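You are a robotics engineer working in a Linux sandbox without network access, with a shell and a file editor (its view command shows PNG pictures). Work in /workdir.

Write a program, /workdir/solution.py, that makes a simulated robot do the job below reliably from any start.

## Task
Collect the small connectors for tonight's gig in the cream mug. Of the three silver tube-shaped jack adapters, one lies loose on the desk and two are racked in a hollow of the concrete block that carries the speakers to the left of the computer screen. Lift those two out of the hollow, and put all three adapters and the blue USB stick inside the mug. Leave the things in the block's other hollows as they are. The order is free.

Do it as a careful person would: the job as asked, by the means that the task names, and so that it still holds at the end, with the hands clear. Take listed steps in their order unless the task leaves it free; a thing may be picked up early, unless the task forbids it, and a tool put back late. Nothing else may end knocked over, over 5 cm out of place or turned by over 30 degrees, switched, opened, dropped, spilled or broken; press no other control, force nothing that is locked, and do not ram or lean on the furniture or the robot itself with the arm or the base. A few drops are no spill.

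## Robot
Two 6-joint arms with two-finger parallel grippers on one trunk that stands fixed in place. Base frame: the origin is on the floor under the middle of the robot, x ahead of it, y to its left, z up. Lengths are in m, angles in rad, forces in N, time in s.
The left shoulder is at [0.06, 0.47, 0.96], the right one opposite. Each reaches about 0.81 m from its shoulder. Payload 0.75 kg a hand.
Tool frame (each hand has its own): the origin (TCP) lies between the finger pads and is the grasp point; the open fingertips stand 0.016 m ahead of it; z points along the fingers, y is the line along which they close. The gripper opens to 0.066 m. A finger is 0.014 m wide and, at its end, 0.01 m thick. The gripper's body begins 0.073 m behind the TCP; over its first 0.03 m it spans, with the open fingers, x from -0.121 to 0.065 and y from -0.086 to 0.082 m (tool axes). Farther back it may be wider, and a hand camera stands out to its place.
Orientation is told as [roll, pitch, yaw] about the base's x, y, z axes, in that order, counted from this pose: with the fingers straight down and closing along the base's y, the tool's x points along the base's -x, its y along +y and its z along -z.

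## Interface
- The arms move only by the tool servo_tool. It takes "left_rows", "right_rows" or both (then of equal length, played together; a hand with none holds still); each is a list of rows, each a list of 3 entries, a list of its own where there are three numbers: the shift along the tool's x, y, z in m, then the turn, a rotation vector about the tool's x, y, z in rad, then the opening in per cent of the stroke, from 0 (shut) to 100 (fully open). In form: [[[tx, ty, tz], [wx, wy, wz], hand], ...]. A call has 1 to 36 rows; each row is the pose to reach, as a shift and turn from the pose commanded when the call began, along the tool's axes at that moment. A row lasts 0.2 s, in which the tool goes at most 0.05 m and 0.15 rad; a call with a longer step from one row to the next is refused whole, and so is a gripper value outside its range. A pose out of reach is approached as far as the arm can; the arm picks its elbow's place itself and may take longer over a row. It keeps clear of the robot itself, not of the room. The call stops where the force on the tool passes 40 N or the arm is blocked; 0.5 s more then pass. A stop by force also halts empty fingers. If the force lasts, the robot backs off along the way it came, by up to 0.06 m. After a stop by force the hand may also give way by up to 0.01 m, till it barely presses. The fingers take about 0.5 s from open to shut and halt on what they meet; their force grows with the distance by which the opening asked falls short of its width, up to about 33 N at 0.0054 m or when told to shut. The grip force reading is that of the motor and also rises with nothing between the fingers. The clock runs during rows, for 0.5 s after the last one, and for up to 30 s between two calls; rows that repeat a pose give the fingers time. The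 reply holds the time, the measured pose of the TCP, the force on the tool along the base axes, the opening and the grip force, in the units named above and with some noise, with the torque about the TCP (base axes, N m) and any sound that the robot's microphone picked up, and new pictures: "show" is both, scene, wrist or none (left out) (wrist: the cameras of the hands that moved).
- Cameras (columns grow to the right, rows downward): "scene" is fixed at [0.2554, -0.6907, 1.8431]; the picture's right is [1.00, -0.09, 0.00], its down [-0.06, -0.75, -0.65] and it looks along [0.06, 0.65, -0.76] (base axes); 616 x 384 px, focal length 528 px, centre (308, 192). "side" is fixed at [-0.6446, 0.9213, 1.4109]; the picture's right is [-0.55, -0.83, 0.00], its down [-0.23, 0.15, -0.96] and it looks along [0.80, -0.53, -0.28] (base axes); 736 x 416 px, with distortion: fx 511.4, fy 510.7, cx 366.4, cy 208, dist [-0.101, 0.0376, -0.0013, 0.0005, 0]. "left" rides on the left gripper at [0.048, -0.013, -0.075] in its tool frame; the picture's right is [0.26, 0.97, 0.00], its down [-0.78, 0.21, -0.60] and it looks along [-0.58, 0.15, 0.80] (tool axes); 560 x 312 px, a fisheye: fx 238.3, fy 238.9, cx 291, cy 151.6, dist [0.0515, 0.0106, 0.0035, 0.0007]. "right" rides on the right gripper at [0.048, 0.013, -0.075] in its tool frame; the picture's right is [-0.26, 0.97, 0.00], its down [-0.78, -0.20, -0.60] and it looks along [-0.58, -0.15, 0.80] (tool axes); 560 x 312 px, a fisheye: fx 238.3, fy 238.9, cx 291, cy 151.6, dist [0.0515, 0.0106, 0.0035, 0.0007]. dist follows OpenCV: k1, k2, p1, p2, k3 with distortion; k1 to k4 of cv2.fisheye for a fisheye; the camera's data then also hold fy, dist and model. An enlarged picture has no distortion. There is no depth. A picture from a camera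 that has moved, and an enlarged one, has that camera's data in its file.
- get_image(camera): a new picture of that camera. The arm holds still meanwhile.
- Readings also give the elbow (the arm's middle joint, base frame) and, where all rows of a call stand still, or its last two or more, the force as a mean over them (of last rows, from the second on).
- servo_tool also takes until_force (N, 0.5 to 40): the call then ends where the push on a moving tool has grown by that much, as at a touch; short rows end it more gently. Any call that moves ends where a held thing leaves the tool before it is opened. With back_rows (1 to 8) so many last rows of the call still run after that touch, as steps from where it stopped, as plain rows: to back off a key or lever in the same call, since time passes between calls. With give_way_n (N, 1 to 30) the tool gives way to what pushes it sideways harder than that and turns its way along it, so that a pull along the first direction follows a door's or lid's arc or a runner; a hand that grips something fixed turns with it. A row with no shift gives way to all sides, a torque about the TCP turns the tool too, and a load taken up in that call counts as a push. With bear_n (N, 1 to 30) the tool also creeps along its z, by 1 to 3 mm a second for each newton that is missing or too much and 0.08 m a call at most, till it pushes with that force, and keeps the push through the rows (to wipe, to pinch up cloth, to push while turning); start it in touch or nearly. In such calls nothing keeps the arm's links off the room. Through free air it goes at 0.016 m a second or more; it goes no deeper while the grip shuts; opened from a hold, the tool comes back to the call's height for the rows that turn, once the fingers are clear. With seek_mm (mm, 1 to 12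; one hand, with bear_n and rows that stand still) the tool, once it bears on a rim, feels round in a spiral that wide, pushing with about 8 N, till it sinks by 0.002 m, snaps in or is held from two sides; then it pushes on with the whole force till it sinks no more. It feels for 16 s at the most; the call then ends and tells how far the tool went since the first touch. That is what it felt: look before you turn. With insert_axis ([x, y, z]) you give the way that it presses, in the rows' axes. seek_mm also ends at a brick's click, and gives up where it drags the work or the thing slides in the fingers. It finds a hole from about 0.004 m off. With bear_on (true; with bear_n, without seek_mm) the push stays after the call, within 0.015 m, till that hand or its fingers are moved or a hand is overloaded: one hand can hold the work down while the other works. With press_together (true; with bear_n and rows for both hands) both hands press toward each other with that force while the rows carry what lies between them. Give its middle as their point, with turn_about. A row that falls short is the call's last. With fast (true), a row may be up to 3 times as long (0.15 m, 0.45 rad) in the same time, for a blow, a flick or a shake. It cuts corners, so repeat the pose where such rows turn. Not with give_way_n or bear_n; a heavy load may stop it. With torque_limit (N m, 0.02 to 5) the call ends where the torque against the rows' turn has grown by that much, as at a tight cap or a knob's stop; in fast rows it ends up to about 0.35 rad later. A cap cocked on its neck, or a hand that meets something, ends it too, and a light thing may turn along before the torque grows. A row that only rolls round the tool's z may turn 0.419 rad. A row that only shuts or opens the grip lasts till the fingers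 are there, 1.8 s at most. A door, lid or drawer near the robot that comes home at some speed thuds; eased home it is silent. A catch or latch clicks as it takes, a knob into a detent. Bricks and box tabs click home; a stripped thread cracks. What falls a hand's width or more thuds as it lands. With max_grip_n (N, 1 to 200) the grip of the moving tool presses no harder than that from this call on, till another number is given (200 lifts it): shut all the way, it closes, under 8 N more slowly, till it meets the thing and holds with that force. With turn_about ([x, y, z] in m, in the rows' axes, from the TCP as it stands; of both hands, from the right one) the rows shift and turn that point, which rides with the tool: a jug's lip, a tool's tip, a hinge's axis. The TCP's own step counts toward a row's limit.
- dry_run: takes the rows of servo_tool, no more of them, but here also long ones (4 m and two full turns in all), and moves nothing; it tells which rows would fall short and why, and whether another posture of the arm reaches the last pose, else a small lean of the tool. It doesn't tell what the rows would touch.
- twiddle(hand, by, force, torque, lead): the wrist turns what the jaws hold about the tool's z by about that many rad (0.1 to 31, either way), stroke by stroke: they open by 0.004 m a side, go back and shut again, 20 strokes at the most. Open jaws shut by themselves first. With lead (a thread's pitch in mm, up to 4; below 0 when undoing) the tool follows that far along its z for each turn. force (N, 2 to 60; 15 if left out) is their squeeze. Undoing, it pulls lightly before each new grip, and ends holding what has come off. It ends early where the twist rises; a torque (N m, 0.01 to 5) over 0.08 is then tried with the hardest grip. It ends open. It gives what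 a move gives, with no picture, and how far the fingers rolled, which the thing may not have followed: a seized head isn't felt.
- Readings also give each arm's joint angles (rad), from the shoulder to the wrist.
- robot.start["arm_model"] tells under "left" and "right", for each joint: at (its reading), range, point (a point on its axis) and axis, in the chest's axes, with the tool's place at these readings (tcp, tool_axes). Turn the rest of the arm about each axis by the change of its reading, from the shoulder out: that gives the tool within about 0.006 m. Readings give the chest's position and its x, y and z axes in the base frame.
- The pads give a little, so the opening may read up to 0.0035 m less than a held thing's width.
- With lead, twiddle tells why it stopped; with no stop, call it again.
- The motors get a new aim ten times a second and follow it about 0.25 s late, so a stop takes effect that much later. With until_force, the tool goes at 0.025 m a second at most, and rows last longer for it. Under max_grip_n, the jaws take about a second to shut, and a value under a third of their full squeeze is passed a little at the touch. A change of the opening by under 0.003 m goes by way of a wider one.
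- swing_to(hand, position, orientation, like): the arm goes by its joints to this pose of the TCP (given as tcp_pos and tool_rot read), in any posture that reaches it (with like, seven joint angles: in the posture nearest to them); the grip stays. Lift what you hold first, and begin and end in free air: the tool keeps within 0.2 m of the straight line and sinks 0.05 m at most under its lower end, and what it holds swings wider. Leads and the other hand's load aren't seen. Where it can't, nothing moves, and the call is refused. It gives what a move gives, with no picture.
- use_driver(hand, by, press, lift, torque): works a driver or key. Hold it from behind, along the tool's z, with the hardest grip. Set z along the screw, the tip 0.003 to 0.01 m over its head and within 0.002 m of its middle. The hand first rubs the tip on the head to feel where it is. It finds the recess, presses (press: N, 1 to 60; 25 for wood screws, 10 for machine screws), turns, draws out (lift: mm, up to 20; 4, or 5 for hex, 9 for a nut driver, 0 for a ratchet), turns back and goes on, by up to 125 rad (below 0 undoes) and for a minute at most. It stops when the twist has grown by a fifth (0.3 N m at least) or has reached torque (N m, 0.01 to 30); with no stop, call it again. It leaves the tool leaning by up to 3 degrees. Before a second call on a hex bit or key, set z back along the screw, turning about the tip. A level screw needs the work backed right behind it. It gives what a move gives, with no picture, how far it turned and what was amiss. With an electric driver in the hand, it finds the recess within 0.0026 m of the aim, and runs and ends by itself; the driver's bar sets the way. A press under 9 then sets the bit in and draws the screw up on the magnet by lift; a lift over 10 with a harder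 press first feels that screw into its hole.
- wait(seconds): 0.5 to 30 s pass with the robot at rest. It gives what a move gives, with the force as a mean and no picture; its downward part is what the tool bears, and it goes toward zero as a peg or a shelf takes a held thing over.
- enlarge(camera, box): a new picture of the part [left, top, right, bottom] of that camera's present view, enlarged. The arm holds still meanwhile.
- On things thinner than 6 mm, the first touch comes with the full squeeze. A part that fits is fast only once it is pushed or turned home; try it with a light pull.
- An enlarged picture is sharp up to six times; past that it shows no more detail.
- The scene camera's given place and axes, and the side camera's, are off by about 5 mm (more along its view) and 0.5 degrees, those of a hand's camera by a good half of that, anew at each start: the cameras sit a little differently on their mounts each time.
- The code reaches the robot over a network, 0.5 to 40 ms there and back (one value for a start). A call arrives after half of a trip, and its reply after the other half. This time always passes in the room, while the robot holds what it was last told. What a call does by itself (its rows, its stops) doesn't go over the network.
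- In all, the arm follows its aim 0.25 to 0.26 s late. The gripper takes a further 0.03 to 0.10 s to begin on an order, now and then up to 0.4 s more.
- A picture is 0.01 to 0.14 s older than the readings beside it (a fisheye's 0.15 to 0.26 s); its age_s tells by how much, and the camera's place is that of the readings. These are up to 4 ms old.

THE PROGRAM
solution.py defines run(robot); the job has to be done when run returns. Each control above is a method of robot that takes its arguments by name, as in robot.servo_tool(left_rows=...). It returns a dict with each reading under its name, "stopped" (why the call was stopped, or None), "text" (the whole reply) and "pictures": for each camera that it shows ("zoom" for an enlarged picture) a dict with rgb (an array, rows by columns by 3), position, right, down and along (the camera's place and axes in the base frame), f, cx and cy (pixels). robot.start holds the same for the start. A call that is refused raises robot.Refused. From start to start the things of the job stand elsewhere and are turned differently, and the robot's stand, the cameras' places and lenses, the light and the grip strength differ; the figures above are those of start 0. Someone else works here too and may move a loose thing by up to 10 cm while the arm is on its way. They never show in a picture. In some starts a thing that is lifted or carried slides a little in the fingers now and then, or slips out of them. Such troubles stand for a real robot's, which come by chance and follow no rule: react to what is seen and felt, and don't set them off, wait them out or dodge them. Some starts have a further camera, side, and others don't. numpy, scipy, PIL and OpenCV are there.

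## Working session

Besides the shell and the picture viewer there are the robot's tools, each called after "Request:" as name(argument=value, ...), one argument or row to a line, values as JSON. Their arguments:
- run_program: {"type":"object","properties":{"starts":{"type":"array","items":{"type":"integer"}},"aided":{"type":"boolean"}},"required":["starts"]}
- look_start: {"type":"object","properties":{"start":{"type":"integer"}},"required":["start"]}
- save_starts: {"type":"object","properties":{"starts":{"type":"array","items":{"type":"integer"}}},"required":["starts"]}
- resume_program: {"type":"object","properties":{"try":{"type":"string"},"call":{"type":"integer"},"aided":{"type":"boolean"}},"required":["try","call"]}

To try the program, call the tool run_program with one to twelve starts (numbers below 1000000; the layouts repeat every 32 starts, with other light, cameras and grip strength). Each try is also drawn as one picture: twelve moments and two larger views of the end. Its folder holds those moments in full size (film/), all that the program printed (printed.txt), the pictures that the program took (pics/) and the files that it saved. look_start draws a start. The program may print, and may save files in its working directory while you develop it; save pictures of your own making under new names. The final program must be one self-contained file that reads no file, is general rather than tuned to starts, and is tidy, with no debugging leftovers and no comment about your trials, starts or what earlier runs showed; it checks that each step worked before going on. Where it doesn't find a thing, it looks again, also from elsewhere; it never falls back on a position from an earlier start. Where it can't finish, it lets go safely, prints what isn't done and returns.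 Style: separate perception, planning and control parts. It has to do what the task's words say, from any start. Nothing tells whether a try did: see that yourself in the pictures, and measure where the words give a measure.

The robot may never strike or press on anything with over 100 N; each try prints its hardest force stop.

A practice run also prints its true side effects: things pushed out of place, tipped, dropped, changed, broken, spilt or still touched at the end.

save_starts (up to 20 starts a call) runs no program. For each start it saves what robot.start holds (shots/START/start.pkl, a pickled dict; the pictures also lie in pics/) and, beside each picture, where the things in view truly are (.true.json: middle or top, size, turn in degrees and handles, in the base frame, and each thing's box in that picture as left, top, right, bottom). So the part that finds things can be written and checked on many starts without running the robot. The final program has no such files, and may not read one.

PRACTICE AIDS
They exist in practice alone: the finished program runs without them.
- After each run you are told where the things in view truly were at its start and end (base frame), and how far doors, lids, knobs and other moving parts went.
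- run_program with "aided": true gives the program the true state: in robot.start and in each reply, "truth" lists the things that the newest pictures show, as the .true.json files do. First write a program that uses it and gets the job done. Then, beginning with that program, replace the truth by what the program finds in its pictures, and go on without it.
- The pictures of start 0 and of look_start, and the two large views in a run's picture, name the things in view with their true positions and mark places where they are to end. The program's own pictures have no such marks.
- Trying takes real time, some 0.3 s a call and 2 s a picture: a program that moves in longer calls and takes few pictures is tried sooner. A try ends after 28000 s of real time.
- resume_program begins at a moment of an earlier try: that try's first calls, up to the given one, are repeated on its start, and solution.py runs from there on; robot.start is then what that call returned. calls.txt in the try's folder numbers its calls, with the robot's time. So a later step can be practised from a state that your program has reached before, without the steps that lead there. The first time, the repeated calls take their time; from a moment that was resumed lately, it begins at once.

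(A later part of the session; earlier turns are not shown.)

```bash
cd /workdir && cat mk.sh && wc -l src/*.py && cat src/10_geometry.py src/20_camera.py
```

```text
#!/bin/sh
# mk.sh [dev files...]: build solution.py
cd /workdir; cat src/*.py "$@" > solution.py; python3 -c "import solution" && rm -rf __pycache__
  303 src/10_geometry.py
  170 src/20_camera.py
   82 src/25_block.py
  146 src/30_desk.py
  342 src/40_planning.py
  203 src/50_control.py
  382 src/60_job.py
 1628 total
"""Collect three jack adapters and a USB stick in the mug.

The left arm does the work. Its readings are a few degrees off, so every close
move is steered by the hand camera, against the outline of a known shape.
The parts are: geometry, perception, planning, control and the job itself.
Lengths are in m, angles in rad; a pose is a 4 x 4 matrix.
"""
import contextlib
import dataclasses
import functools
import itertools

import cv2
import numpy as np
from scipy.spatial.transform import Rotation

# =============================================================================
# Geometry: poses, the arm, and the shapes of the hand and of the things
# =============================================================================

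X, Y, Z = np.eye(3)
DEG = np.pi / 180
FINGERS_DOWN = np.diag([-1.0, 1.0, -1.0])


def unit(vector):
    return vector / np.linalg.norm(vector, axis=-1, keepdims=True)


def turn(vector):
    return Rotation.from_rotvec(vector).as_matrix()


def turn_vector(rotation):
    return Rotation.from_matrix(rotation).as_rotvec()


def pose(position=(0, 0, 0), rotation=np.eye(3)):
    matrix = np.eye(4)
    matrix[:3, :3], matrix[:3, 3] = rotation, position
    return matrix


def nudge(change):
    """The pose for six numbers: a shift and a rotation vector."""
    return pose(change[:3], turn(change[3:6]))


def level_pose(position, heading):
    return pose(position, turn(heading * Z))


def inverse(matrix):
    return pose(-matrix[:3, 3] @ matrix[:3, :3], matrix[:3, :3].T)


def place(matrix, points):
    return np.asarray(points) @ matrix[:3, :3].T + matrix[:3, 3]


def shifted(matrix, shift):
    return pose(shift) @ matrix


def heading_of(vector):
    return np.arctan2(vector[1], vector[0])


def pointing(heading, dip, roll=0.0):
    """Tool axes with the fingers along a heading, dipped below the level.

    At roll 0 the fingers close sideways and the camera hangs below them.
    """
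    return turn(heading * Z) @ turn((np.pi / 2 + dip) * Y) @ turn(roll * Z)


def straight_line(start, end, step, angle_step=None, first=False):
    """Poses from just after start, or with first from start itself, up to end."""
    shift, twist = end[:3, 3] - start[:3, 3], turn_vector(start[:3, :3].T @ end[:3, :3])
    count = int(max(np.linalg.norm(shift) / step, np.linalg.norm(twist) / (angle_step or 4 * step))) + 1
    return [pose(start[:3, 3] + share * shift, start[:3, :3] @ turn(share * twist))
            for share in np.linspace(0, 1, count + 1)[0 if first else 1:]]


def lattice(*axes):
    return np.stack(np.meshgrid(*axes, indexing="ij"), -1).reshape(-1, len(axes))


def span(low, high, step):
    return np.linspace(low, high, int(round((high - low) / step)) + 1)


def box_points(low, high, step):
    """Points all over the faces of a box; step is one length, or one for each axis."""
    counts = (np.subtract(high, low) / step).astype(int) + 2
    points = lattice(*map(np.linspace, low, high, counts))
    return points[((points == low) | (points == high)).any(1)]


def corner_distance(*beyond):
    """The signed distance from a solid, given how far a point is beyond each of its faces."""
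    beyond = np.array(np.broadcast_arrays(*beyond))
    return np.linalg.norm(np.maximum(beyond, 0), axis=0) + np.minimum(beyond.max(0), 0)


def box_distance(points, low, high):
    return corner_distance(*np.moveaxis(np.maximum(low - points, points - high), -1, 0))


def circle(radius, height=0.0, count=48):
    angle = np.arange(count) * 2 * np.pi / count
    return np.column_stack([radius * np.cos(angle), radius * np.sin(angle), height + 0 * angle])


# --- the arm -----------------------------------------------------------------

SHOULDER = {"left": np.array([0.06, 0.47, 0.96]), "right": np.array([0.06, -0.47, 0.96])}
UPPER_ARM = np.array([0.0596, 0.0, 0.3])
FOREARM = 0.3
WRIST_TO_TCP = 0.1997
JOINT_LOW = np.array([-3.054, -1.815, 0.035, -3.054, -1.833, -3.054])
JOINT_HIGH = np.array([3.054, 1.222, 3.107, 3.054, 2.199, 3.054])


def arm_points(joints, side="left"):
    """The elbow, the wrist and the tool pose for six joint angles."""
    upper = turn(-joints[0] * Z) @ turn(joints[1] * Y)
    fore = upper @ turn(joints[2] * Y)
    tool = fore @ turn(-joints[3] * Z) @ turn(joints[4] * Y) @ turn(-joints[5] * Z)
    elbow = SHOULDER[side] + upper @ UPPER_ARM
    wrist = elbow + FOREARM * fore[:, 2]
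    return elbow, wrist, pose(wrist + WRIST_TO_TCP * tool[:, 2], tool)


def tool_pose(joints, side="left"):
    return arm_points(joints, side)[2]


def joint_angles(tool, side="left"):
    """The joint angles of the elbow-up posture for a tool pose, or None."""
    wrist = tool[:3, 3] - WRIST_TO_TCP * tool[:3, 2] - SHOULDER[side]
    upper = np.linalg.norm(UPPER_ARM)
    cosine = (wrist @ wrist - upper ** 2 - FOREARM ** 2) / (2 * upper * FOREARM)
    if abs(cosine) > 1:
        return None
    bend, crank = np.arccos(cosine), np.arctan2(UPPER_ARM[0], UPPER_ARM[2])
    lean = (np.arctan2(np.hypot(*wrist[:2]), wrist[2])
            - np.arctan2(FOREARM * np.sin(bend), upper + FOREARM * cosine))
    heading = heading_of(wrist)
    rest = (turn(heading * Z) @ turn((lean + bend) * Y)).T @ tool[:3, :3]
    return np.array([-heading, lean - crank, bend + crank, -np.arctan2(rest[1, 2], rest[0, 2]),
                     np.arccos(np.clip(rest[2, 2], -1, 1)), -np.arctan2(rest[2, 1], -rest[2, 0])])


# --- the hand (tool frame) ---------------------------------------------------

STROKE = 0.066
TIP = np.array([0.0, 0.0, 0.016])           # midway between the fingertips
HEEL = TIP + 0.007 * X                      # the tips' edge on the camera's side
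CAMERA = np.array([0.048, -0.013, -0.075])
FREE_SIGHT = unit(np.array([-0.27, 0.06, 0.96]))    # the middle of what it sees past the fingers
HAND_BODY = np.vstack([
    box_points((-0.022, -0.082, -0.103), (0.022, 0.082, -0.073), 0.02),     # the fingers' rail
    box_points((-0.121, -0.025, -0.135), (-0.03, 0.025, -0.09), 0.02),      # the bracket
    box_points((0.02, -0.028, -0.095), (0.066, 0.002, -0.068), 0.02),       # the camera
    *[circle(0.038, -back, 10) for back in (0.12, 0.15, 0.18, 0.21)]])      # the wrist
FINGER = np.vstack([        # the room that a finger needs, with y counted from its inner face
    box_points((-0.007, 0, -0.016), (0.007, 0.01, 0.016), (0.02, 0.03, 0.003)),
    box_points((-0.0083, 0, -0.021), (0.0083, 0.0163, -0.016), (0.02, 0.03, 0.003)),
    box_points((-0.0183, 0, -0.042), (0.0156, 0.0242, -0.021), (0.02, 0.03, 0.003)),
    box_points((-0.028, 0, -0.073), (0.027, 0.028, -0.042), (0.02, 0.03, 0.016))])


def fingers(opening):
    return np.vstack([(FINGER + opening / 2 * Y) * [1, side, 1] for side in (1, -1)])


def hand_points(opening):
    return np.vstack([fingers(opening), HAND_BODY])


def finger_edge(back, opening, finger, camera_side, outer):
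    """Points on one of the four long edges that a finger shows, so far back from its tip."""
    back = np.asarray(back, float)
    x = 0.0093 + 0.195 * back if camera_side else -0.0007 - 0.365 * back
    y = 0.0003 + 0.442 * back if outer else -0.0002 + 0.098 * back
    return TIP + np.column_stack([x, finger * (opening / 2 + y), -back])


def finger_hull(opening, finger):
    """Points round all that a finger hides."""
    back = span(0, 0.054, 0.003)
    edges = [finger_edge(back, opening, finger, *kind) for kind in itertools.product((True, False), repeat=2)]
    root = lattice((-0.0272, 0.0275), (0.007, 0.017, 0.027), (-0.045, -0.05, -0.055))
    foot = lattice((-0.0237, 0.0183), (0.008, 0.027), (-0.062, -0.071))
    return np.vstack(edges + [(np.vstack([root, foot]) + opening / 2 * Y) * [1, finger, 1]])


# --- the block (its frame: x into the hollows, y to the left, z up; the origin
#     is on the floor of the leftmost hollow, in the middle of its mouth) ------

HOLLOWS = ((0.0, 0.0407), (-0.1082, 0.0425), (-0.2173, 0.0412))     # middle, half width
HOLLOW_HEIGHT = 0.0498
HOLLOW_FILLET = 0.0167
HOLLOW_FLOOR = 0.0008
HOLLOW_ROOM = ((-1, -0.0415, HOLLOW_FLOOR), (1, 0.0415, 0.0486))    # what the leftmost one leaves the fingers
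BLOCK_SIDES = (-0.305, 0.0916)
BLOCK_FOOT, BLOCK_TOP = -0.022, 0.070


def hollow_outline(middle, half_width, step=0.003):
    """The mouth of a hollow, as a closed run of points."""
    corners = []
    for quarter, (left, up) in enumerate(((1, 1), (-1, 1), (-1, -1), (1, -1))):
        angle = np.linspace(quarter, quarter + 1, 12) * np.pi / 2
        centre = np.array([left * (half_width - HOLLOW_FILLET), up * (HOLLOW_HEIGHT / 2 - HOLLOW_FILLET)])
        corners.append(centre + HOLLOW_FILLET * np.column_stack([np.cos(angle), np.sin(angle)]))
    loop = np.vstack(corners + corners[:1])[:49] + [middle, HOLLOW_HEIGHT / 2]
    run = np.r_[0, np.cumsum(np.linalg.norm(np.diff(loop, axis=0), axis=1))]
    at = np.arange(0, run[-1], step)
    return np.column_stack([0 * at, np.interp(at, run, loop[:, 0]), np.interp(at, run, loop[:, 1])])


def in_hollow(points):
    """How far points in the block's frame are inside the nearest hollow's walls."""
    up = np.abs(points[..., 2] - HOLLOW_HEIGHT / 2) - HOLLOW_HEIGHT / 2 + HOLLOW_FILLET
    return np.max([HOLLOW_FILLET - corner_distance(np.abs(points[..., 1] - middle) - half_width + HOLLOW_FILLET, up)
                   for middle, half_width in HOLLOWS], axis=0)


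# --- the workplace (its frame: the block's origin, turned square to the desk) -

BLOCK_SKEW = 28 * DEG
DESK_LEVEL = -0.194
DESK_CORNER = (-0.283, 0.098)       # its front left one
FURNITURE = (       # turn, low corner, high corner
    (BLOCK_SKEW, (0.0, BLOCK_SIDES[0], BLOCK_FOOT), (0.3, BLOCK_SIDES[1], 0.8)),    # block and speakers
    (0.0, (0.0, -1.5, -0.05), (0.5, 0.11, -0.015)),                                 # shelf
    (0.0, (0.0, 0.07, -0.2), (0.5, 0.11, -0.02)),                                   # its side
    (12 * DEG, (-0.085, -0.013, -0.2), (0.02, 0.09, -0.098)),                       # recorder
    (0.0, (-0.085, -1.5, -0.2), (0.2, -0.355, -0.13)),                              # audio interface
    (0.0, (-0.205, -1.5, -0.2), (0.0, -0.52, -0.17)))                               # keyboard


# --- the mug (its frame: x towards the handle, the origin under its middle) ---

MUG_HEIGHT, MUG_RADIUS, MUG_BORE = 0.095, 0.039, 0.035
HANDLE_BOX = ((0.0, -0.009, 0.018), (0.078, 0.009, 0.088))
HANDLE_LOOP = np.array([(0.05, 0, 0.08), (0.06, 0, 0.078), (0.068, 0, 0.07), (0.072, 0, 0.056), (0.068, 0, 0.042)])


# --- the connectors (frame: x along the thing, z up; the origin is in the
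#     middle of the blunt end) -------------------------------------------------

@dataclasses.dataclass(frozen=True)
class Shape:
    """A thick body with a thin plug."""
    name: str
    length: float
    body_length: float
    width: float
    height: float
    plug_width: float
    grips: tuple        # where along it the fingers may take it, best first
    blue: bool

    def parts(self):
        """The body's and the plug's box."""
        body, plug = np.array([0, self.width, self.height]) / 2, np.array([0, self.plug_width, self.height / 2]) / 2
        return (-body, body + self.body_length * X), (self.body_length * X - plug, plug + self.length * X)

    def points(self):
        return np.vstack([box_points(low, high, 0.02) for low, high in self.parts()])


ADAPTER = Shape("jack adapter", 0.048, 0.018, 0.0125, 0.0113, 0.0064, (0.01,), False)
STICK = Shape("USB stick", 0.052, 0.040, 0.018, 0.009, 0.012, (0.021, 0.012, 0.029), True)
AXIS_HEIGHT = HOLLOW_FLOOR + ADAPTER.height / 2      # of an adapter in the hollow
BARREL_RADIUS, SOCKET_RADIUS = 0.006, 0.0018


@dataclasses.dataclass
class Connector:
    shape: Shape
    pose: np.ndarray

    def points(self):
        return place(self.pose, self.shape.points())

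    def at(self, along):
        return place(self.pose, along * X)

    def middle(self):
        return self.at(self.shape.length / 2)

    def seen_from(self, frame):
        return Connector(self.shape, inverse(frame) @ self.pose)


def ring(radius, first=0.0, last=2 * np.pi, count=32):
    """Points of a circle round the x axis, counted from the top."""
    angle = np.linspace(first, last, count, endpoint=False) + (last - first) / count / 2
    return radius * np.column_stack([0 * angle, np.sin(angle), np.cos(angle)])


# =============================================================================
# Perception
# =============================================================================

class View:
    """A picture of the hand camera, with the hand's pose, its opening and what it holds."""

    def __init__(self, picture, hand=None, opening=None, mount=np.eye(4), held=None):
        self.rgb = np.asarray(picture["rgb"], np.float32)
        self.smooth = cv2.GaussianBlur(self.rgb, (0, 0), 0.7)
        axes = np.column_stack([picture[name] for name in ("right", "down", "along")])
        self.camera = pose(picture["position"], axes) @ mount
        self.focal = np.array([picture["f"], picture.get("fy", picture["f"])])
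        self.centre = np.array([picture["cx"], picture["cy"]]) - 0.5
        self.model, self.dist = picture.get("model"), picture.get("dist")
        self.size = np.array(self.rgb.shape[1::-1])
        self.hand, self.opening, self.held = hand, opening, held

    def pixels(self, points):
        x, y, z = np.moveaxis((points - self.camera[:3, 3]) @ self.camera[:3, :3], -1, 0)
        if self.model == "fisheye":
            radius = np.hypot(x, y) + 1e-12
            angle = np.minimum(np.arctan2(radius, z), 1.5)
            scale = angle * np.polyval(np.r_[self.dist[::-1], 1], angle ** 2) / radius
            a, b = x * scale, y * scale
        else:
            a, b = x / np.maximum(z, 1e-4), y / np.maximum(z, 1e-4)
            if self.model == "radial":
                k1, k2, p1, p2, k3 = self.dist
                r2 = np.minimum(a * a + b * b, 1.5)
                scale = np.polyval([k3, k2, k1, 1], r2)
                a, b = (a * scale + 2 * p1 * a * b + p2 * (r2 + 2 * a * a),
                        b * scale + 2 * p2 * a * b + p1 * (r2 + 2 * b * b))
        return np.stack([a, b], -1) * self.focal + self.centre

    def colours(self, pixels, image=None):
        flat = pixels.reshape(-1, pixels.shape[-2], 2).astype(np.float32)
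        image = self.smooth if image is None else image
        values = cv2.remap(image, flat, None, cv2.INTER_LINEAR, borderMode=cv2.BORDER_REPLICATE)
        return values.reshape(pixels.shape[:-1] + image.shape[2:])

    def inside(self, pixels):
        fits = ((pixels > 2) & (pixels < self.size - 3)).all(-1)
        if self.model == "fisheye":
            fits &= np.linalg.norm((pixels - self.centre) / self.focal, axis=-1) < 1.12
        return fits

    def finger_mask(self):
        mask = np.zeros(self.rgb.shape[:2], np.uint8)
        parts = [self.held.points()] if self.held else []
        for finger in (1, -1):
            points = finger_hull(self.opening, finger)
            parts += [points[points[:, 2] > -0.04], points[points[:, 2] < -0.03]]
        for part in parts:
            corners = np.clip(self.pixels(place(self.hand, part)), -3e4, 3e4).astype(np.int32)
            cv2.fillConvexPoly(mask, cv2.convexHull(corners), 255)
        return cv2.dilate(mask, np.ones((5, 5), np.uint8))

    def shows(self, pixels):
        """Which pixels are in the picture and not behind the fingers."""
        return self.inside(pixels) & (self.colours(pixels, self.finger_mask) == 0)


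def normals_of(curves):
    tangent = unit(np.concatenate([np.gradient(curve, axis=-2) for curve in curves], -2) + 1e-12)
    return np.stack([tangent[..., 1], -tangent[..., 0]], -1)


def colour_step(before, after):
    """The strength of an edge of any colour, from 0 to 1."""
    change = np.linalg.norm(after - before, axis=-1)
    return change / (change + 12 + 0.1 * np.linalg.norm(after + before, axis=-1))


def rising_step(before, after):
    """The strength of an edge from dark to bright, from 0 to 1."""
    change = np.maximum((after - before).sum(-1), 0)
    return change / (change + 20 + 0.1 * (after + before).sum(-1))


def find_edges(view, curves, reach, step, masked):
    """The strongest edge across each point of the curves: place, normal and weight."""
    points, normals = np.vstack(curves), normals_of(curves)
    offsets = np.arange(-reach - 1, reach + 1.01, 0.25)
    profile = view.colours(points[:, None] + offsets[:, None] * normals[:, None])
    before, after, offsets = profile[:, :-8], profile[:, 8:], offsets[4:-4]
    strength = step(before, after)
    change = np.linalg.norm(after - before, axis=-1) * (strength > 0)
    peaks = np.zeros_like(change, bool)
    peaks[:, 1:-1] = (change[:, 1:-1] >= change[:, :-2]) & (change[:, 1:-1] > change[:, 2:])
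    merit = peaks * strength * (1 - 0.4 * (offsets / reach) ** 2)
    found = points + offsets[merit.argmax(1), None] * normals
    seen = view.shows(found) if masked else view.inside(found)
    return found, normals, np.minimum(merit.max(1) / 0.4, 1) * seen, seen


def fit_outline(views, outline, spread, reaches, step=colour_step, start=None, masked=True):
    """Fit parameters so that outline(view, parameters), curves in pixels, lies on edges.

    spread is how far each parameter is expected to be from zero; reaches are the
    search distances of the rounds, as angles. Gives the parameters and the share of
    the visible outline that lies on an edge.
    """
    spread = np.asarray(spread, float)
    values = np.zeros(len(spread)) if start is None else np.array(start, float)

    def points_at(parameters):
        return np.vstack([curve for view in views for curve in outline(view, parameters)])

    for reach in reaches:
        parts = [find_edges(view, outline(view, values), max(1.5, reach * view.focal[0]), step, masked)
                 for view in views]
        found, normals, weight, seen = (np.concatenate(column) for column in zip(*parts))
        slack = np.concatenate([np.full(len(part[0]), max(0.5, reach * view.focal[0] / 3))
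                                for view, part in zip(views, parts)])
        here = points_at(values)
        miss = ((found - here) * normals).sum(1) / slack
        slope = np.column_stack([((points_at(values + 1e-3 * change) - here) * normals).sum(1) * 1e3 / slack
                                 for change in np.diag(spread)])
        move = np.zeros(len(spread))
        for _ in range(6):
            trust = 0.25 * weight / (1 + (miss - slope @ move) ** 2) ** 2
            move = np.linalg.solve((slope.T * trust) @ slope + np.eye(len(spread)),
                                   slope.T @ (trust * miss) - values / spread)
        values = values + move * spread
    agrees = weight * (np.abs(miss - slope @ move) < 1.5)
    return values, agrees.sum() / max(seen.sum(), 0.25 * len(seen))


def edge_support(view, curves, gap=1.0, step=colour_step, masked=True):
    """The mean edge strength along curves, which may hold many guesses at once."""
    points, normals = np.concatenate(curves, -2), normals_of(curves)
    seen = view.shows(points) if masked else view.inside(points)
    strength = step(view.colours(points - gap * normals), view.colours(points + gap * normals))
    return (strength * seen).sum(-1) / np.maximum(seen.sum(-1), 0.6 * seen.shape[-1])


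# --- the hand camera's mount -------------------------------------------------

def finger_outline(opening):
    """The edges of the fingers that the hand camera sees against the background."""
    curves = []
    for finger in (1, -1):
        curves.append(finger_edge(span(0.002, 0.04, 0.002), opening, finger, True, True))
        if opening > 0.015:
            curves.append(finger_edge(span(0.002, 0.05, 0.002), opening, finger, False, False))
        if opening > 0.03 or finger > 0:
            corners = [finger_edge([0], opening, finger, side, False)[0] for side in (True, False)]
            curves.append(np.linspace(*corners, 8)[1:-1])
    return curves


def find_mount(views):
    """How the hand camera really sits, from the fingers: a correction and its merit."""
    def outline(view, change):
        undo = view.camera @ inverse(nudge(change)) @ inverse(view.camera)
        play = change[6] * (view.opening - STROKE / 2) / STROKE + change[7]
        return [view.pixels(place(undo @ view.hand, curve)) for curve in finger_outline(view.opening + play)]

    shifts = lattice(*[span(-0.009, 0.009, 0.001)] * 3)
    support = sum(edge_support(view, [view.pixels(place(view.hand, curve) - (shifts @ view.camera[:3, :3].T)[:, None])
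                                      for curve in finger_outline(view.opening)], 0.006 * view.focal[0], masked=False)
                  for view in views)
    best = shifts[np.argmax(support)]
    change, merit = fit_outline(views, outline, [0.004] * 3 + [0.005] * 3 + [0.0005] * 2,
                                (0.02, 0.012, 0.012, 0.008, 0.006, 0.006), start=np.r_[best, np.zeros(5)], masked=False)
    return nudge(change), merit
```

```bash
cd /workdir && cat src/40_planning.py
```

```text
# =============================================================================
# Planning
# =============================================================================

class Setback(Exception):
    """A step did not work, but may when it is tried again."""


class Room:
    """The workplace as last seen: the block with the furniture round it, the desk and the mug."""

    def __init__(self, block):
        self.block, self.mug = block, None

    @property
    def frame(self):
        return level_pose(self.block[:3, 3], heading_of(self.block[:3, 0]) - BLOCK_SKEW)

    @property
    def desk(self):
        return self.block[2, 3] + DESK_LEVEL

    def spot(self, ahead, left):
        return place(self.frame, (ahead, left, DESK_LEVEL))

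    def from_furniture(self, points, pieces=FURNITURE):
        local = place(inverse(self.frame), points)
        return np.min([box_distance(local @ turn(skew * Z), *corners) for skew, *corners in pieces], axis=0)

    def from_mug(self, points):
        if self.mug is None:
            return np.ones(points.shape[:-1])
        local = place(inverse(self.mug), points)
        body = corner_distance(np.linalg.norm(local[..., :2], axis=-1) - MUG_RADIUS, local[..., 2] - MUG_HEIGHT)
        return np.minimum(body, box_distance(local, *HANDLE_BOX))

    def near_clearance(self, points):
        """The gap to the mug, or to the furniture, whose place is known less well."""
        return min(self.from_mug(points).min(), self.from_furniture(points).min() - 0.012)

    def travel_clearance(self, points):
        """The gap to the furniture and to a mug that may stand anywhere on the desk."""
        return min(points[:, 2].min() - self.desk - MUG_HEIGHT, self.from_furniture(points).min())

    def in_sight(self, camera, points):
        lines = np.linspace(points, camera, 30)
        return min(self.from_mug(lines).min(), self.from_furniture(lines).min()) > 0

    def on_desk(self, points):
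        local = place(inverse(self.frame), points)
        return (local[:, 0] > DESK_CORNER[0]).all() and (local[:, 1] < DESK_CORNER[1]).all()


# --- reach and routes --------------------------------------------------------

EASY_LOW = np.array([-2.8, -1.6, 0.72, -2.9, 0.2, -2.9])      # joint angles that leave room for corrections
EASY_HIGH = np.array([2.8, 1.15, 2.9, 2.9, 2.05, 2.9])
LINK = 0.04 * np.vstack([np.eye(3), -np.eye(3)])
DETOURS = ((0, 0), (0.1, 0), (0.2, 0), (0.2, 0.2), (0.35, 0.1), (0.35, 0.35), (0.5, 0.3))   # shoulder up, elbow in


def within_reach(tool):
    joints = joint_angles(tool)
    return joints is not None and (joints > EASY_LOW).all() and (joints < EASY_HIGH).all()


def strain(*tools):
    """A cost for a stretched arm, whose friction reads as a force on the hand."""
    return (max(1.0 - min(joint_angles(tool)[2] for tool in tools), 0) / 0.2) ** 2


def arm_cloud(joints, hand):
    """Points of the forearm and of a hand, given in its tool frame."""
    elbow, wrist, tool = arm_points(joints)
    return np.vstack([place(tool, hand), (np.linspace(wrist, elbow, 6)[:, None] + LINK).reshape(-1, 3)])


def cloud_at(tool, hand):
    return arm_cloud(joint_angles(tool), hand)


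def backed(tool, distance):
    return tool @ pose(-distance * Z)


def lowest(tool, points):
    return place(tool, points)[:, 2].min()


def backed_up_to(tool, hand, level):
    """The pose drawn back along the fingers until all of the hand is above a level."""
    return backed(tool, max(level - lowest(tool, hand), 0) / -tool[2, 2])


def joint_line(start, end):
    """Joint angles from start to end, close enough for one row each."""
    count = int(np.abs(end - start) @ [0.5, 0.4, 0.35, 0.2, 0.2, 0.15] / 0.05) + 3
    return np.linspace(start, end, count + 1)


def plan_route(room, start, goal, hand):
    """Joint angles from start to goal, with as small a detour as keeps the arm clear."""
    line = joint_line(start, goal)
    arch = np.sin(np.linspace(0, np.pi, len(line)))
    routes = []
    for up, inward in DETOURS:
        route = line + np.outer(arch, [0, -up, inward, 0, 0, 0])
        gaps = np.array([room.travel_clearance(arm_cloud(joints, hand)) for joints in route])
        spare = (gaps - np.linspace(*np.minimum(gaps[[0, -1]], 0.035), len(line))).min()
        if spare > -0.004:
            return route
        routes.append((spare, route))
    spare, route = max(routes, key=lambda pair: pair[0])
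    if spare < -0.02:
        raise Setback("there is no free route")
    return route


def plan_view(room, spot, side=0.0):
    """A hand pose from which the camera looks steeply down on a spot; side turns it round the spot."""
    hand, towards = hand_points(STROKE), heading_of(spot - SHOULDER["left"]) + side
    options = lattice(span(-75, 75, 15) * DEG, span(30, 100, 10) * DEG, (0.24, 0.3))
    for swing, dip, distance in sorted(options, key=lambda o: 0.5 * abs(o[0]) + abs(o[1] - 90 * DEG) + o[2]):
        axes = pointing(towards + swing, dip)
        tool = pose(spot - distance * axes @ FREE_SIGHT, axes) @ pose(-CAMERA)
        if (within_reach(tool) and room.travel_clearance(cloud_at(tool, hand)) > 0.03
                and room.from_furniture(np.linspace(place(tool, CAMERA), spot, 20)[:-3]).min() > 0):
            return tool
    return None


# --- on the desk -------------------------------------------------------------

TRAVEL_HEIGHT = MUG_HEIGHT + 0.03


@dataclasses.dataclass
class Grasp:
    """The hand's pose in the frame of a connector or of the block, its opening and the room it has."""
    tool: np.ndarray
    opening: float
    gap: float


def stand_off(tool, hand):
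    """Where the approach to a grasp on the desk begins."""
    return backed_up_to(tool, hand, lowest(tool, hand) + TRAVEL_HEIGHT)


def approach_gap(room, tool, hand, least=-np.inf):
    """The narrowest gap on the approach to a grasp; the check ends at the first one under least."""
    gap = np.inf
    for step in straight_line(tool, stand_off(tool, hand), 0.025, first=True):
        gap = min(gap, room.near_clearance(cloud_at(step, hand)) if within_reach(step) else -1)
        if gap <= least:
            break
    return gap


def plan_desk_grasp(room, connector):
    """A grasp that is approached along the fingers, as square and as well seen as the room allows.

    A skewed grasp turns the connector as the fingers close; in a leaning one a finger stands higher.
    """
    shape = connector.shape
    desk = connector.pose[2, 3] - shape.height / 2
    options = lattice((0, np.pi), span(-45, 45, 15) * DEG, span(40, 130, 5) * DEG, span(-12, 12, 4) * DEG,
                      shape.grips, (0.018, 0.01))
    back, skew, dip, lean, grip, play = options.T
    axes = turn(np.outer(skew, Z)) @ turn(np.outer(lean, X)) @ turn(np.outer(back, Z)) @ turn(np.outer(np.pi / 2 + dip, Y))
    openings = np.round(shape.width / np.cos(skew) + 0.012 * np.abs(np.tan(skew)) + play, 3)
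    costs = (0.5 * np.arccos(-(axes @ unit(TIP - CAMERA))[:, 2]) + 0.3 * np.arccos(-axes[:, 2, 2])
             + 1.5 * np.abs(skew) + 3 * skew ** 2 + ((shape.width + 0.01) * lean / 0.004) ** 2
             + 30 * np.abs(grip - shape.grips[0]) + 40 * (play.max() - play))
    best, best_cost = None, np.inf
    for option in np.argsort(costs):
        if costs[option] >= best_cost:
            break
        hand = hand_points(openings[option])
        tool = connector.pose @ pose(grip[option] * X, axes[option]) @ pose(-TIP)
        tool = backed(tool, (desk - lowest(tool, fingers(openings[option]))) / -tool[2, 2])
        ends = tool, stand_off(tool, hand)
        if lowest(tool, HAND_BODY) < desk + 0.008 or not all(map(within_reach, ends)):
            continue
        cost = costs[option] + strain(*ends)
        if cost < best_cost:
            least = max(0.016 - 0.007 * np.sqrt(best_cost - cost), 0)
            gap = approach_gap(room, tool, hand, least)
            if gap > least:
                best = Grasp(inverse(connector.pose) @ tool, openings[option], gap)
                best_cost = cost + (max(0.016 - gap, 0) / 0.007) ** 2
    if best is None:
        raise Setback(f"the hand has no room at the {shape.name}")
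    return best


def as_held(connector, hand):
    """A lying connector in the tool frame, once the fingers have centred and squared it."""
    along = unit(np.cross(hand[:3, 1], Z))
    along *= np.sign(along @ connector.pose[:3, 0])
    grip = place(hand, TIP)
    start = grip - along * ((grip - connector.at(0)) @ connector.pose[:3, 0])
    lying = level_pose(np.r_[start[:2], connector.pose[2, 3]], heading_of(along))
    return Connector(connector.shape, lying).seen_from(hand)


# --- in the mug --------------------------------------------------------------

RELEASE_PLAY = 0.005
MUG_ROOM = MUG_BORE - 0.006     # the radius within which hand and connector may go down
MUG_KEEP_FREE = 0.035           # the height that the connectors in the mug may take up


def plan_release(room, hand, held, start):
    """The hand's pose, as a shift from the mug's foot, that takes the held connector deepest in."""
    centres = lattice(*[span(-0.03, 0.03, 0.002)] * 2)
    towards, options = heading_of(room.mug[:3, 3] - SHOULDER["left"]), []
    for dip in span(40, 130, 10) * DEG:
        axes = pointing(0, dip)
        points, load = hand @ axes.T, held.points() @ axes.T
        outside = np.linalg.norm(points[:, :2] - centres[:, None], axis=-1) > MUG_ROOM
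        rims = np.minimum(np.where(outside, points[:, 2], 1).min(1) - 0.008, load[:, 2].min() + MUG_HEIGHT - MUG_KEEP_FREE)
        best = np.argmax(rims - 0.05 * np.linalg.norm(centres - load[:, :2].mean(0), axis=1))
        depth = rims[best] - load[:, 2].mean()
        if depth > 0.004:
            entry = pose(-np.r_[centres[best], rims[best] - MUG_HEIGHT], axes)
            options += [(depth, level_pose((0, 0, 0), towards + swing) @ entry) for swing in span(-180, 165, 15) * DEG]
    best, best_cost = None, np.inf
    for depth, entry in options:
        way = release_way(room.mug, entry, hand)
        if all(map(within_reach, way)):
            gap = min(room.from_furniture(cloud_at(step, hand)).min() for step in way)
            cost = (-40 * depth + 0.2 * np.abs(joint_angles(way[0]) - start).sum()
                    + 100 * max(0.03 - gap, 0) + strain(*way))
            if gap > 0.012 and cost < best_cost:
                best, best_cost = entry, cost
    if best is None:
        raise Setback("the hand cannot get into the mug")
    return best


def release_way(mug, entry, hand):
    """The poses on the way into the mug: in view of it, just over its rim, and inside."""
    inside, rim = shifted(entry, mug[:3, 3]), mug[2, 3] + MUG_HEIGHT
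    over = shifted(inside, (rim + 0.012 - lowest(inside, hand)) * Z)
    return backed_up_to(over, hand, rim + 0.05), over, inside


# --- in the hollow (poses in the block's frame) ------------------------------

def block_clearance(points):
    """The distance of points in the block's frame from the block, near the adapters' hollow."""
    inside, before = -box_distance(points, *HOLLOW_ROOM), -points[..., 0]
    both = np.hypot(np.maximum(inside, 0), np.maximum(before, 0))
    return np.where(both > 0, both, np.maximum(inside, before))


def hand_at(spot, dip, yaw=0.0, point=HEEL):
    """The pose that brings a point of the hand, its heel unless told otherwise, to a spot."""
    return pose(spot, pointing(yaw, dip)) @ pose(-point)


AMPLE_GAP = 0.003


def raised(tool, hand):
    """The pose, lifted off the hollow's floor as far as the hand has room."""
    lifts = np.outer(span(0.006, 0, -0.001), Z)
    gaps = block_clearance(place(tool, hand) + lifts[:, None]).min(1)
    return shifted(tool, lifts[np.argmax(gaps >= min(gaps.max(), AMPLE_GAP) - 1e-6)])


def best_slant(room, spots, costs, point, opening, dips, best_dip, play=lambda yaw: 1):
    """Choose a spot for a point of the hand, and a dip and yaw that leave the fingers room.

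    play(yaw) is their gap to what lies between them. Gives the pose, the narrowest gap and the cost.
    """
    hand, best = np.vstack([fingers(opening), HAND_BODY[::3]]) - point, (None, -1, np.inf)
    for dip, yaw in lattice(dips, span(-20, 20, 2.5) * DEG):
        tool = room.block @ hand_at(spots[0], dip, yaw, point)
        if within_reach(tool):
            points = hand @ pointing(yaw, dip).T
            near = points[points[:, 0] + spots[:, 0].max() > -2 * AMPLE_GAP]
            gaps = np.minimum(block_clearance(spots[:, None] + near).min(1, initial=1), play(yaw))
            totals = costs + 600 * np.maximum(AMPLE_GAP - gaps, 0) + 1.5 * abs(yaw) + abs(dip - best_dip) + strain(tool) / 2
            if totals.min() < best[2]:
                best = hand_at(spots[totals.argmin()], dip, yaw, point), gaps[totals.argmin()], totals.min()
    return best


def plan_barrel_grasp(room, face, least_bite):
    """The pose from which the fingers sink round the barrel with this face, or None if they cannot get there."""
    bite, aside = lattice(span(0.012, least_bite, -0.003), span(-0.004, 0.004, 0.001)).T
    spots = np.column_stack([face[0] + bite, face[1] + aside, np.full_like(bite, HOLLOW_FLOOR + AMPLE_GAP)])
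    costs = 6000 * (bite.max() - bite) ** 2 + 40 * np.abs(aside)
    options = []
    for opening in (0.024, 0.02, 0.017):
        def play(yaw):
            return (opening - ADAPTER.width) / 2 - np.maximum(np.abs(aside), np.abs(aside - bite * np.tan(yaw)))

        tool, gap, cost = best_slant(room, spots, costs, HEEL, opening, span(0, 24, 3) * DEG, 18 * DEG, play)
        if gap > 0:
            options.append((cost, Grasp(tool, opening, gap)))
    return min(options, key=lambda pair: pair[0], default=(0, None))[1]


HOOK_OVERHANG = 0.006       # how far the adapter that is to be the hook is laid over the edge
HOOK_BITE = 0.0085
HOOK_OVER, HOOK_DOWN = 0.0115, 0.005    # the height of the hook's tip above the other adapter's axis


def is_hook(held):
    return held.pose[0, 0] > 0.1


def plan_hook_grasp(room, face):
    """The grasp from below that makes the adapter at the edge point downwards from the fingers."""
    opening = 0.022
    for dip in span(-19, -11, 2) * DEG:
        tool = hand_at((min(face[0] + HOOK_BITE, 0.003), face[1], HOLLOW_FLOOR + AMPLE_GAP + 0.001), dip)
        if within_reach(room.block @ tool):
            cloud = cloud_at(room.block @ tool, hand_points(opening))
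            gap = min(room.from_mug(cloud).min(), room.from_furniture(cloud, FURNITURE[1:]).min())
            if gap > 0.004:
                return Grasp(tool, opening, gap)
    raise Setback("the hand has no room below the hollow")


def plan_hook_stroke(room, held, opening, face, aside, lower):
    """The poses over a deep barrel, down behind its shoulder, and drawn to the front."""
    tip = held.at(ADAPTER.length - 0.002)
    behind = span(0.012, 0, -0.002)
    spots = np.r_[face[:2], AXIS_HEIGHT] + [ADAPTER.body_length, aside, 0] + np.outer(behind, X)
    costs, dips = 250 * (behind[0] - behind), span(-10, 6, 1) * DEG
    over, gap, _ = best_slant(room, spots + HOOK_OVER * Z, costs, tip, opening, dips, 0)
    if gap < -0.0005:
        raise Setback("an adapter lies too deep in the hollow")
    spot = place(over, tip) + (HOOK_DOWN - HOOK_OVER - lower) * Z
    down, _, _ = best_slant(room, spot[None], 0, tip, opening, dips, 0)
    return over, down, shifted(down, (0.042 - spot[0], 0, -0.001))
```

```bash
cd /workdir && cat src/50_control.py
```

```text
# =============================================================================
# Control
# =============================================================================

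ROW_TIME = 0.2
EMPTY = 0.003       # shut fingers that read less than this hold nothing


class Arm:
    """One arm, steered by its joints so that their sag and friction can be made up for.

    A driven joint stops short of its command by its sag and by its friction band.
    Both come from a model of the load, with a part that is learnt while moving.
    """

    SETTLED = np.array([0.0012, 0.0015, 0.002, 0.004, 0.003, 0.006])
    MOST_LEARNT = np.array([0.02, 0.008])

    def __init__(self, robot, side):
        self.robot, self.side = robot, side
        self.learnt = np.zeros((6, 2))
        self.doubt = np.tile(np.diag([0.005, 0.002]) ** 2, (6, 1, 1))
        self.held = None
        self.read(robot.start)
        self.grip = 100.0 * min(self.opening / STROKE, 1.0)
        self.synchronise()

    def read(self, reply):
        angles = reply[self.side + "_tool_rot"]
        self.tool = pose(reply[self.side + "_tcp_pos"], Rotation.from_euler("xyz", angles).as_matrix() @ FINGERS_DOWN)
        self.joint_readings = reply[self.side + "_joint angles"]
        self.joints = joint_angles(self.tool, self.side)
        if self.joints is None:
            self.joints = np.delete(self.joint_readings, 2)
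        self.opening = reply[self.side + "_opening"]

    def hand(self):
        """Points of the hand and of what it holds, in the tool frame."""
        return np.vstack([hand_points(self.opening)] + ([self.held.points()] if self.held else []))

    def synchronise(self):
        """Command the pose that the hand has, so that the command is known exactly."""
        self.driven = np.zeros(6)
        self.command = self.command_for(self.joints, 0)
        angles = Rotation.from_matrix(self.command[:3, :3] @ FINGERS_DOWN).as_euler("xyz")
        with contextlib.suppress(self.robot.Refused):
            self.read(self.robot.swing_to(hand=self.side, position=self.command[:3, 3].tolist(),
                                          orientation=angles.tolist(), like=list(self.joint_readings)))

    def command_for(self, joints, driven):
        """The pose to command so that joints driven one way (or 0: at rest) come to these angles."""
        _, wrist, tool = arm_points(joints, self.side)
        lever = np.hypot(*((wrist + tool[:3, 3]) / 2 - SHOULDER[self.side])[:2])
        sag = self.learnt[:, 0] + [0, 0.008 - 0.068 * lever, -0.006, 0, 0, 0]
        band = self.learnt[:, 1] + [0.002, 0.003 + 0.033 * lever, 0.006, 0.003, 0.003, 0.002]
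        return tool_pose(joints + sag + driven * band, self.side)

    def learn(self, short, distance):
        """Update each driven joint's sag and band from how far it fell short (a Kalman step)."""
        self.doubt[:, 0, 0] += (0.0005 + 0.015 * min(distance, 0.5)) ** 2
        for joint in np.flatnonzero(self.driven):
            effect = np.array([1, self.driven[joint]])
            gain = self.doubt[joint] @ effect / (effect @ self.doubt[joint] @ effect + 0.002 ** 2)
            self.learnt[joint] = np.clip(self.learnt[joint] + gain * short[joint], -self.MOST_LEARNT, self.MOST_LEARNT)
            self.doubt[joint] += np.diag([0, 0.0003 ** 2]) - np.outer(gain, effect @ self.doubt[joint])

    def send(self, commands):
        """Play tool poses as rows."""
        for first in range(0, len(commands), 36):
            part = commands[first:first + 36]
            steps = [inverse(self.command) @ command for command in part]
            rows = [[step[:3, 3].tolist(), turn_vector(step[:3, :3]).tolist(), self.grip] for step in steps]
            reply = self.robot.servo_tool(**{self.side + "_rows": rows})
            self.command = part[-1]
            self.read(reply)
            halted = reply["stopped"] or "out of reach" in reply["text"]
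            if halted:
                self.synchronise()
            if self.held and self.opening < EMPTY:
                lost, self.held = self.held, None
                raise Setback(f"the {lost.shape.name} has slipped out of the fingers")
            if halted:
                raise Setback(reply["stopped"] or "a pose is out of reach")

    def follow(self, path, free=True):
        """Drive through joint angles.

        A free move, one without a touch, is learnt from and ends with the joints eased
        into the middle of their friction bands, where they do not creep.
        """
        start = reached = self.joints
        commands = [self.command]
        for joints in path:
            change = joints - reached
            self.driven = np.where(np.abs(change) > self.SETTLED, np.sign(change), self.driven)
            if len(commands) == 1:
                commands.append(self.command_for(start, self.driven))
            reached = np.where(change * self.driven > 0, joints, reached)
            commands.append(self.command_for(reached, self.driven))
        commands += [commands[-1]] * 2
        if free:
            commands.append(self.command_for(reached, 0))
        self.send(in_rows(commands))
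        if free:
            self.learn(reached - self.joints, np.abs(reached - start).max())
            self.driven = np.zeros(6)

    def settle(self, target, within):
        """Correct what is left of a move, unless something is in the way."""
        goal, learnt, misses = self.solve(target), self.learnt.copy(), []
        for _ in range(4):
            miss = inverse(self.tool) @ target
            misses.append(max(np.linalg.norm(place(miss, TIP) - TIP), np.linalg.norm(turn_vector(miss[:3, :3])) / 20))
            if misses[-1] < within:
                return
            if len(misses) > 2 and misses[-1] > 0.7 * misses[-3]:
                self.learnt = learnt
                return
            self.follow([goal])

    def solve(self, target):
        joints = joint_angles(target, self.side)
        if joints is None or (joints < JOINT_LOW).any() or (joints > JOINT_HIGH).any():
            raise Setback("a pose is out of reach")
        return joints

    def travel(self, target, room=None):
        """Go to a pose by the joints, round the room's obstacles if they are known."""
        goal = self.solve(target)
        self.follow((plan_route(room, self.joints, goal, self.hand()) if room else joint_line(self.joints, goal))[1:])
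        self.settle(target, 0.005)

    def move(self, target, speed=0.05, within=0.0008):
        """Go to a pose in a straight line."""
        self.follow(self.line_to(target, speed))
        self.settle(target, within)

    def press(self, target, speed=0.015):
        """Go towards a pose in a straight line, as far as the soft joints push."""
        self.follow(self.line_to(target, speed), free=False)

    def line_to(self, target, speed):
        path = np.array([self.solve(step) for step in straight_line(self.tool, target, speed * ROW_TIME)])
        if np.abs(np.diff(path, axis=0, prepend=[self.joints])).max() > 0.8:
            raise Setback("the wrist would have to flip")
        return path

    def touch_down(self, farthest):
        """Go on along the fingers in small steps until the hand is held up; gives the level of the touch."""
        start, hand = self.tool, self.hand()
        level = lowest(start, hand)
        for depth in np.arange(0.003, farthest, 0.003):
            goal, before = backed(start, depth / start[2, 2]), level
            self.press(goal)
            level = lowest(self.tool, hand)
            if level - lowest(goal, hand) > 0.0035 and before - level < 0.0012:
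                return level
        raise Setback("the fingers did not meet the desk")

    def set_opening(self, opening):
        self.grip = float(np.clip(100 * opening / STROKE, 0, 100))
        self.send([self.command] * 3)

    def feels_something(self):
        """Shut the fingers and tell whether something is between them."""
        self.set_opening(0)
        return self.opening > EMPTY

    def release(self, opening):
        self.held = None
        self.set_opening(opening)


def in_rows(poses):
    """The poses after the first, with more between them where a step is too long for one row."""
    return [step for start, end in zip(poses, poses[1:]) for step in straight_line(start, end, 0.045, 0.14)]


class Eyes:
    """The camera on the working hand."""

    def __init__(self, robot, arm):
        self.robot, self.arm = robot, arm
        self.mount = np.eye(4)
        self.wide = None

    def view_of(self, picture):
        return View(picture, self.arm.tool, self.arm.opening, self.mount, self.arm.held)

    def look(self):
        self.wide = self.view_of(self.robot.get_image(camera="left")["pictures"]["left"])
        return self.wide

    def look_closely(self, points):
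        """An enlarged picture round these points."""
        size = self.wide.size
        pixels = self.wide.pixels(place(self.wide.hand @ inverse(self.arm.tool), points))
        half = np.clip(np.ptp(pixels, axis=0).max() / 2, size[0] / 12, size.min() / 2)
        middle = np.clip((pixels.min(0) + pixels.max(0)) / 2, half, size - half)
        box = [int(edge) for edge in np.r_[middle - half, middle + half]]
        return self.view_of(self.robot.enlarge(camera="left", box=box)["pictures"]["zoom"])
```

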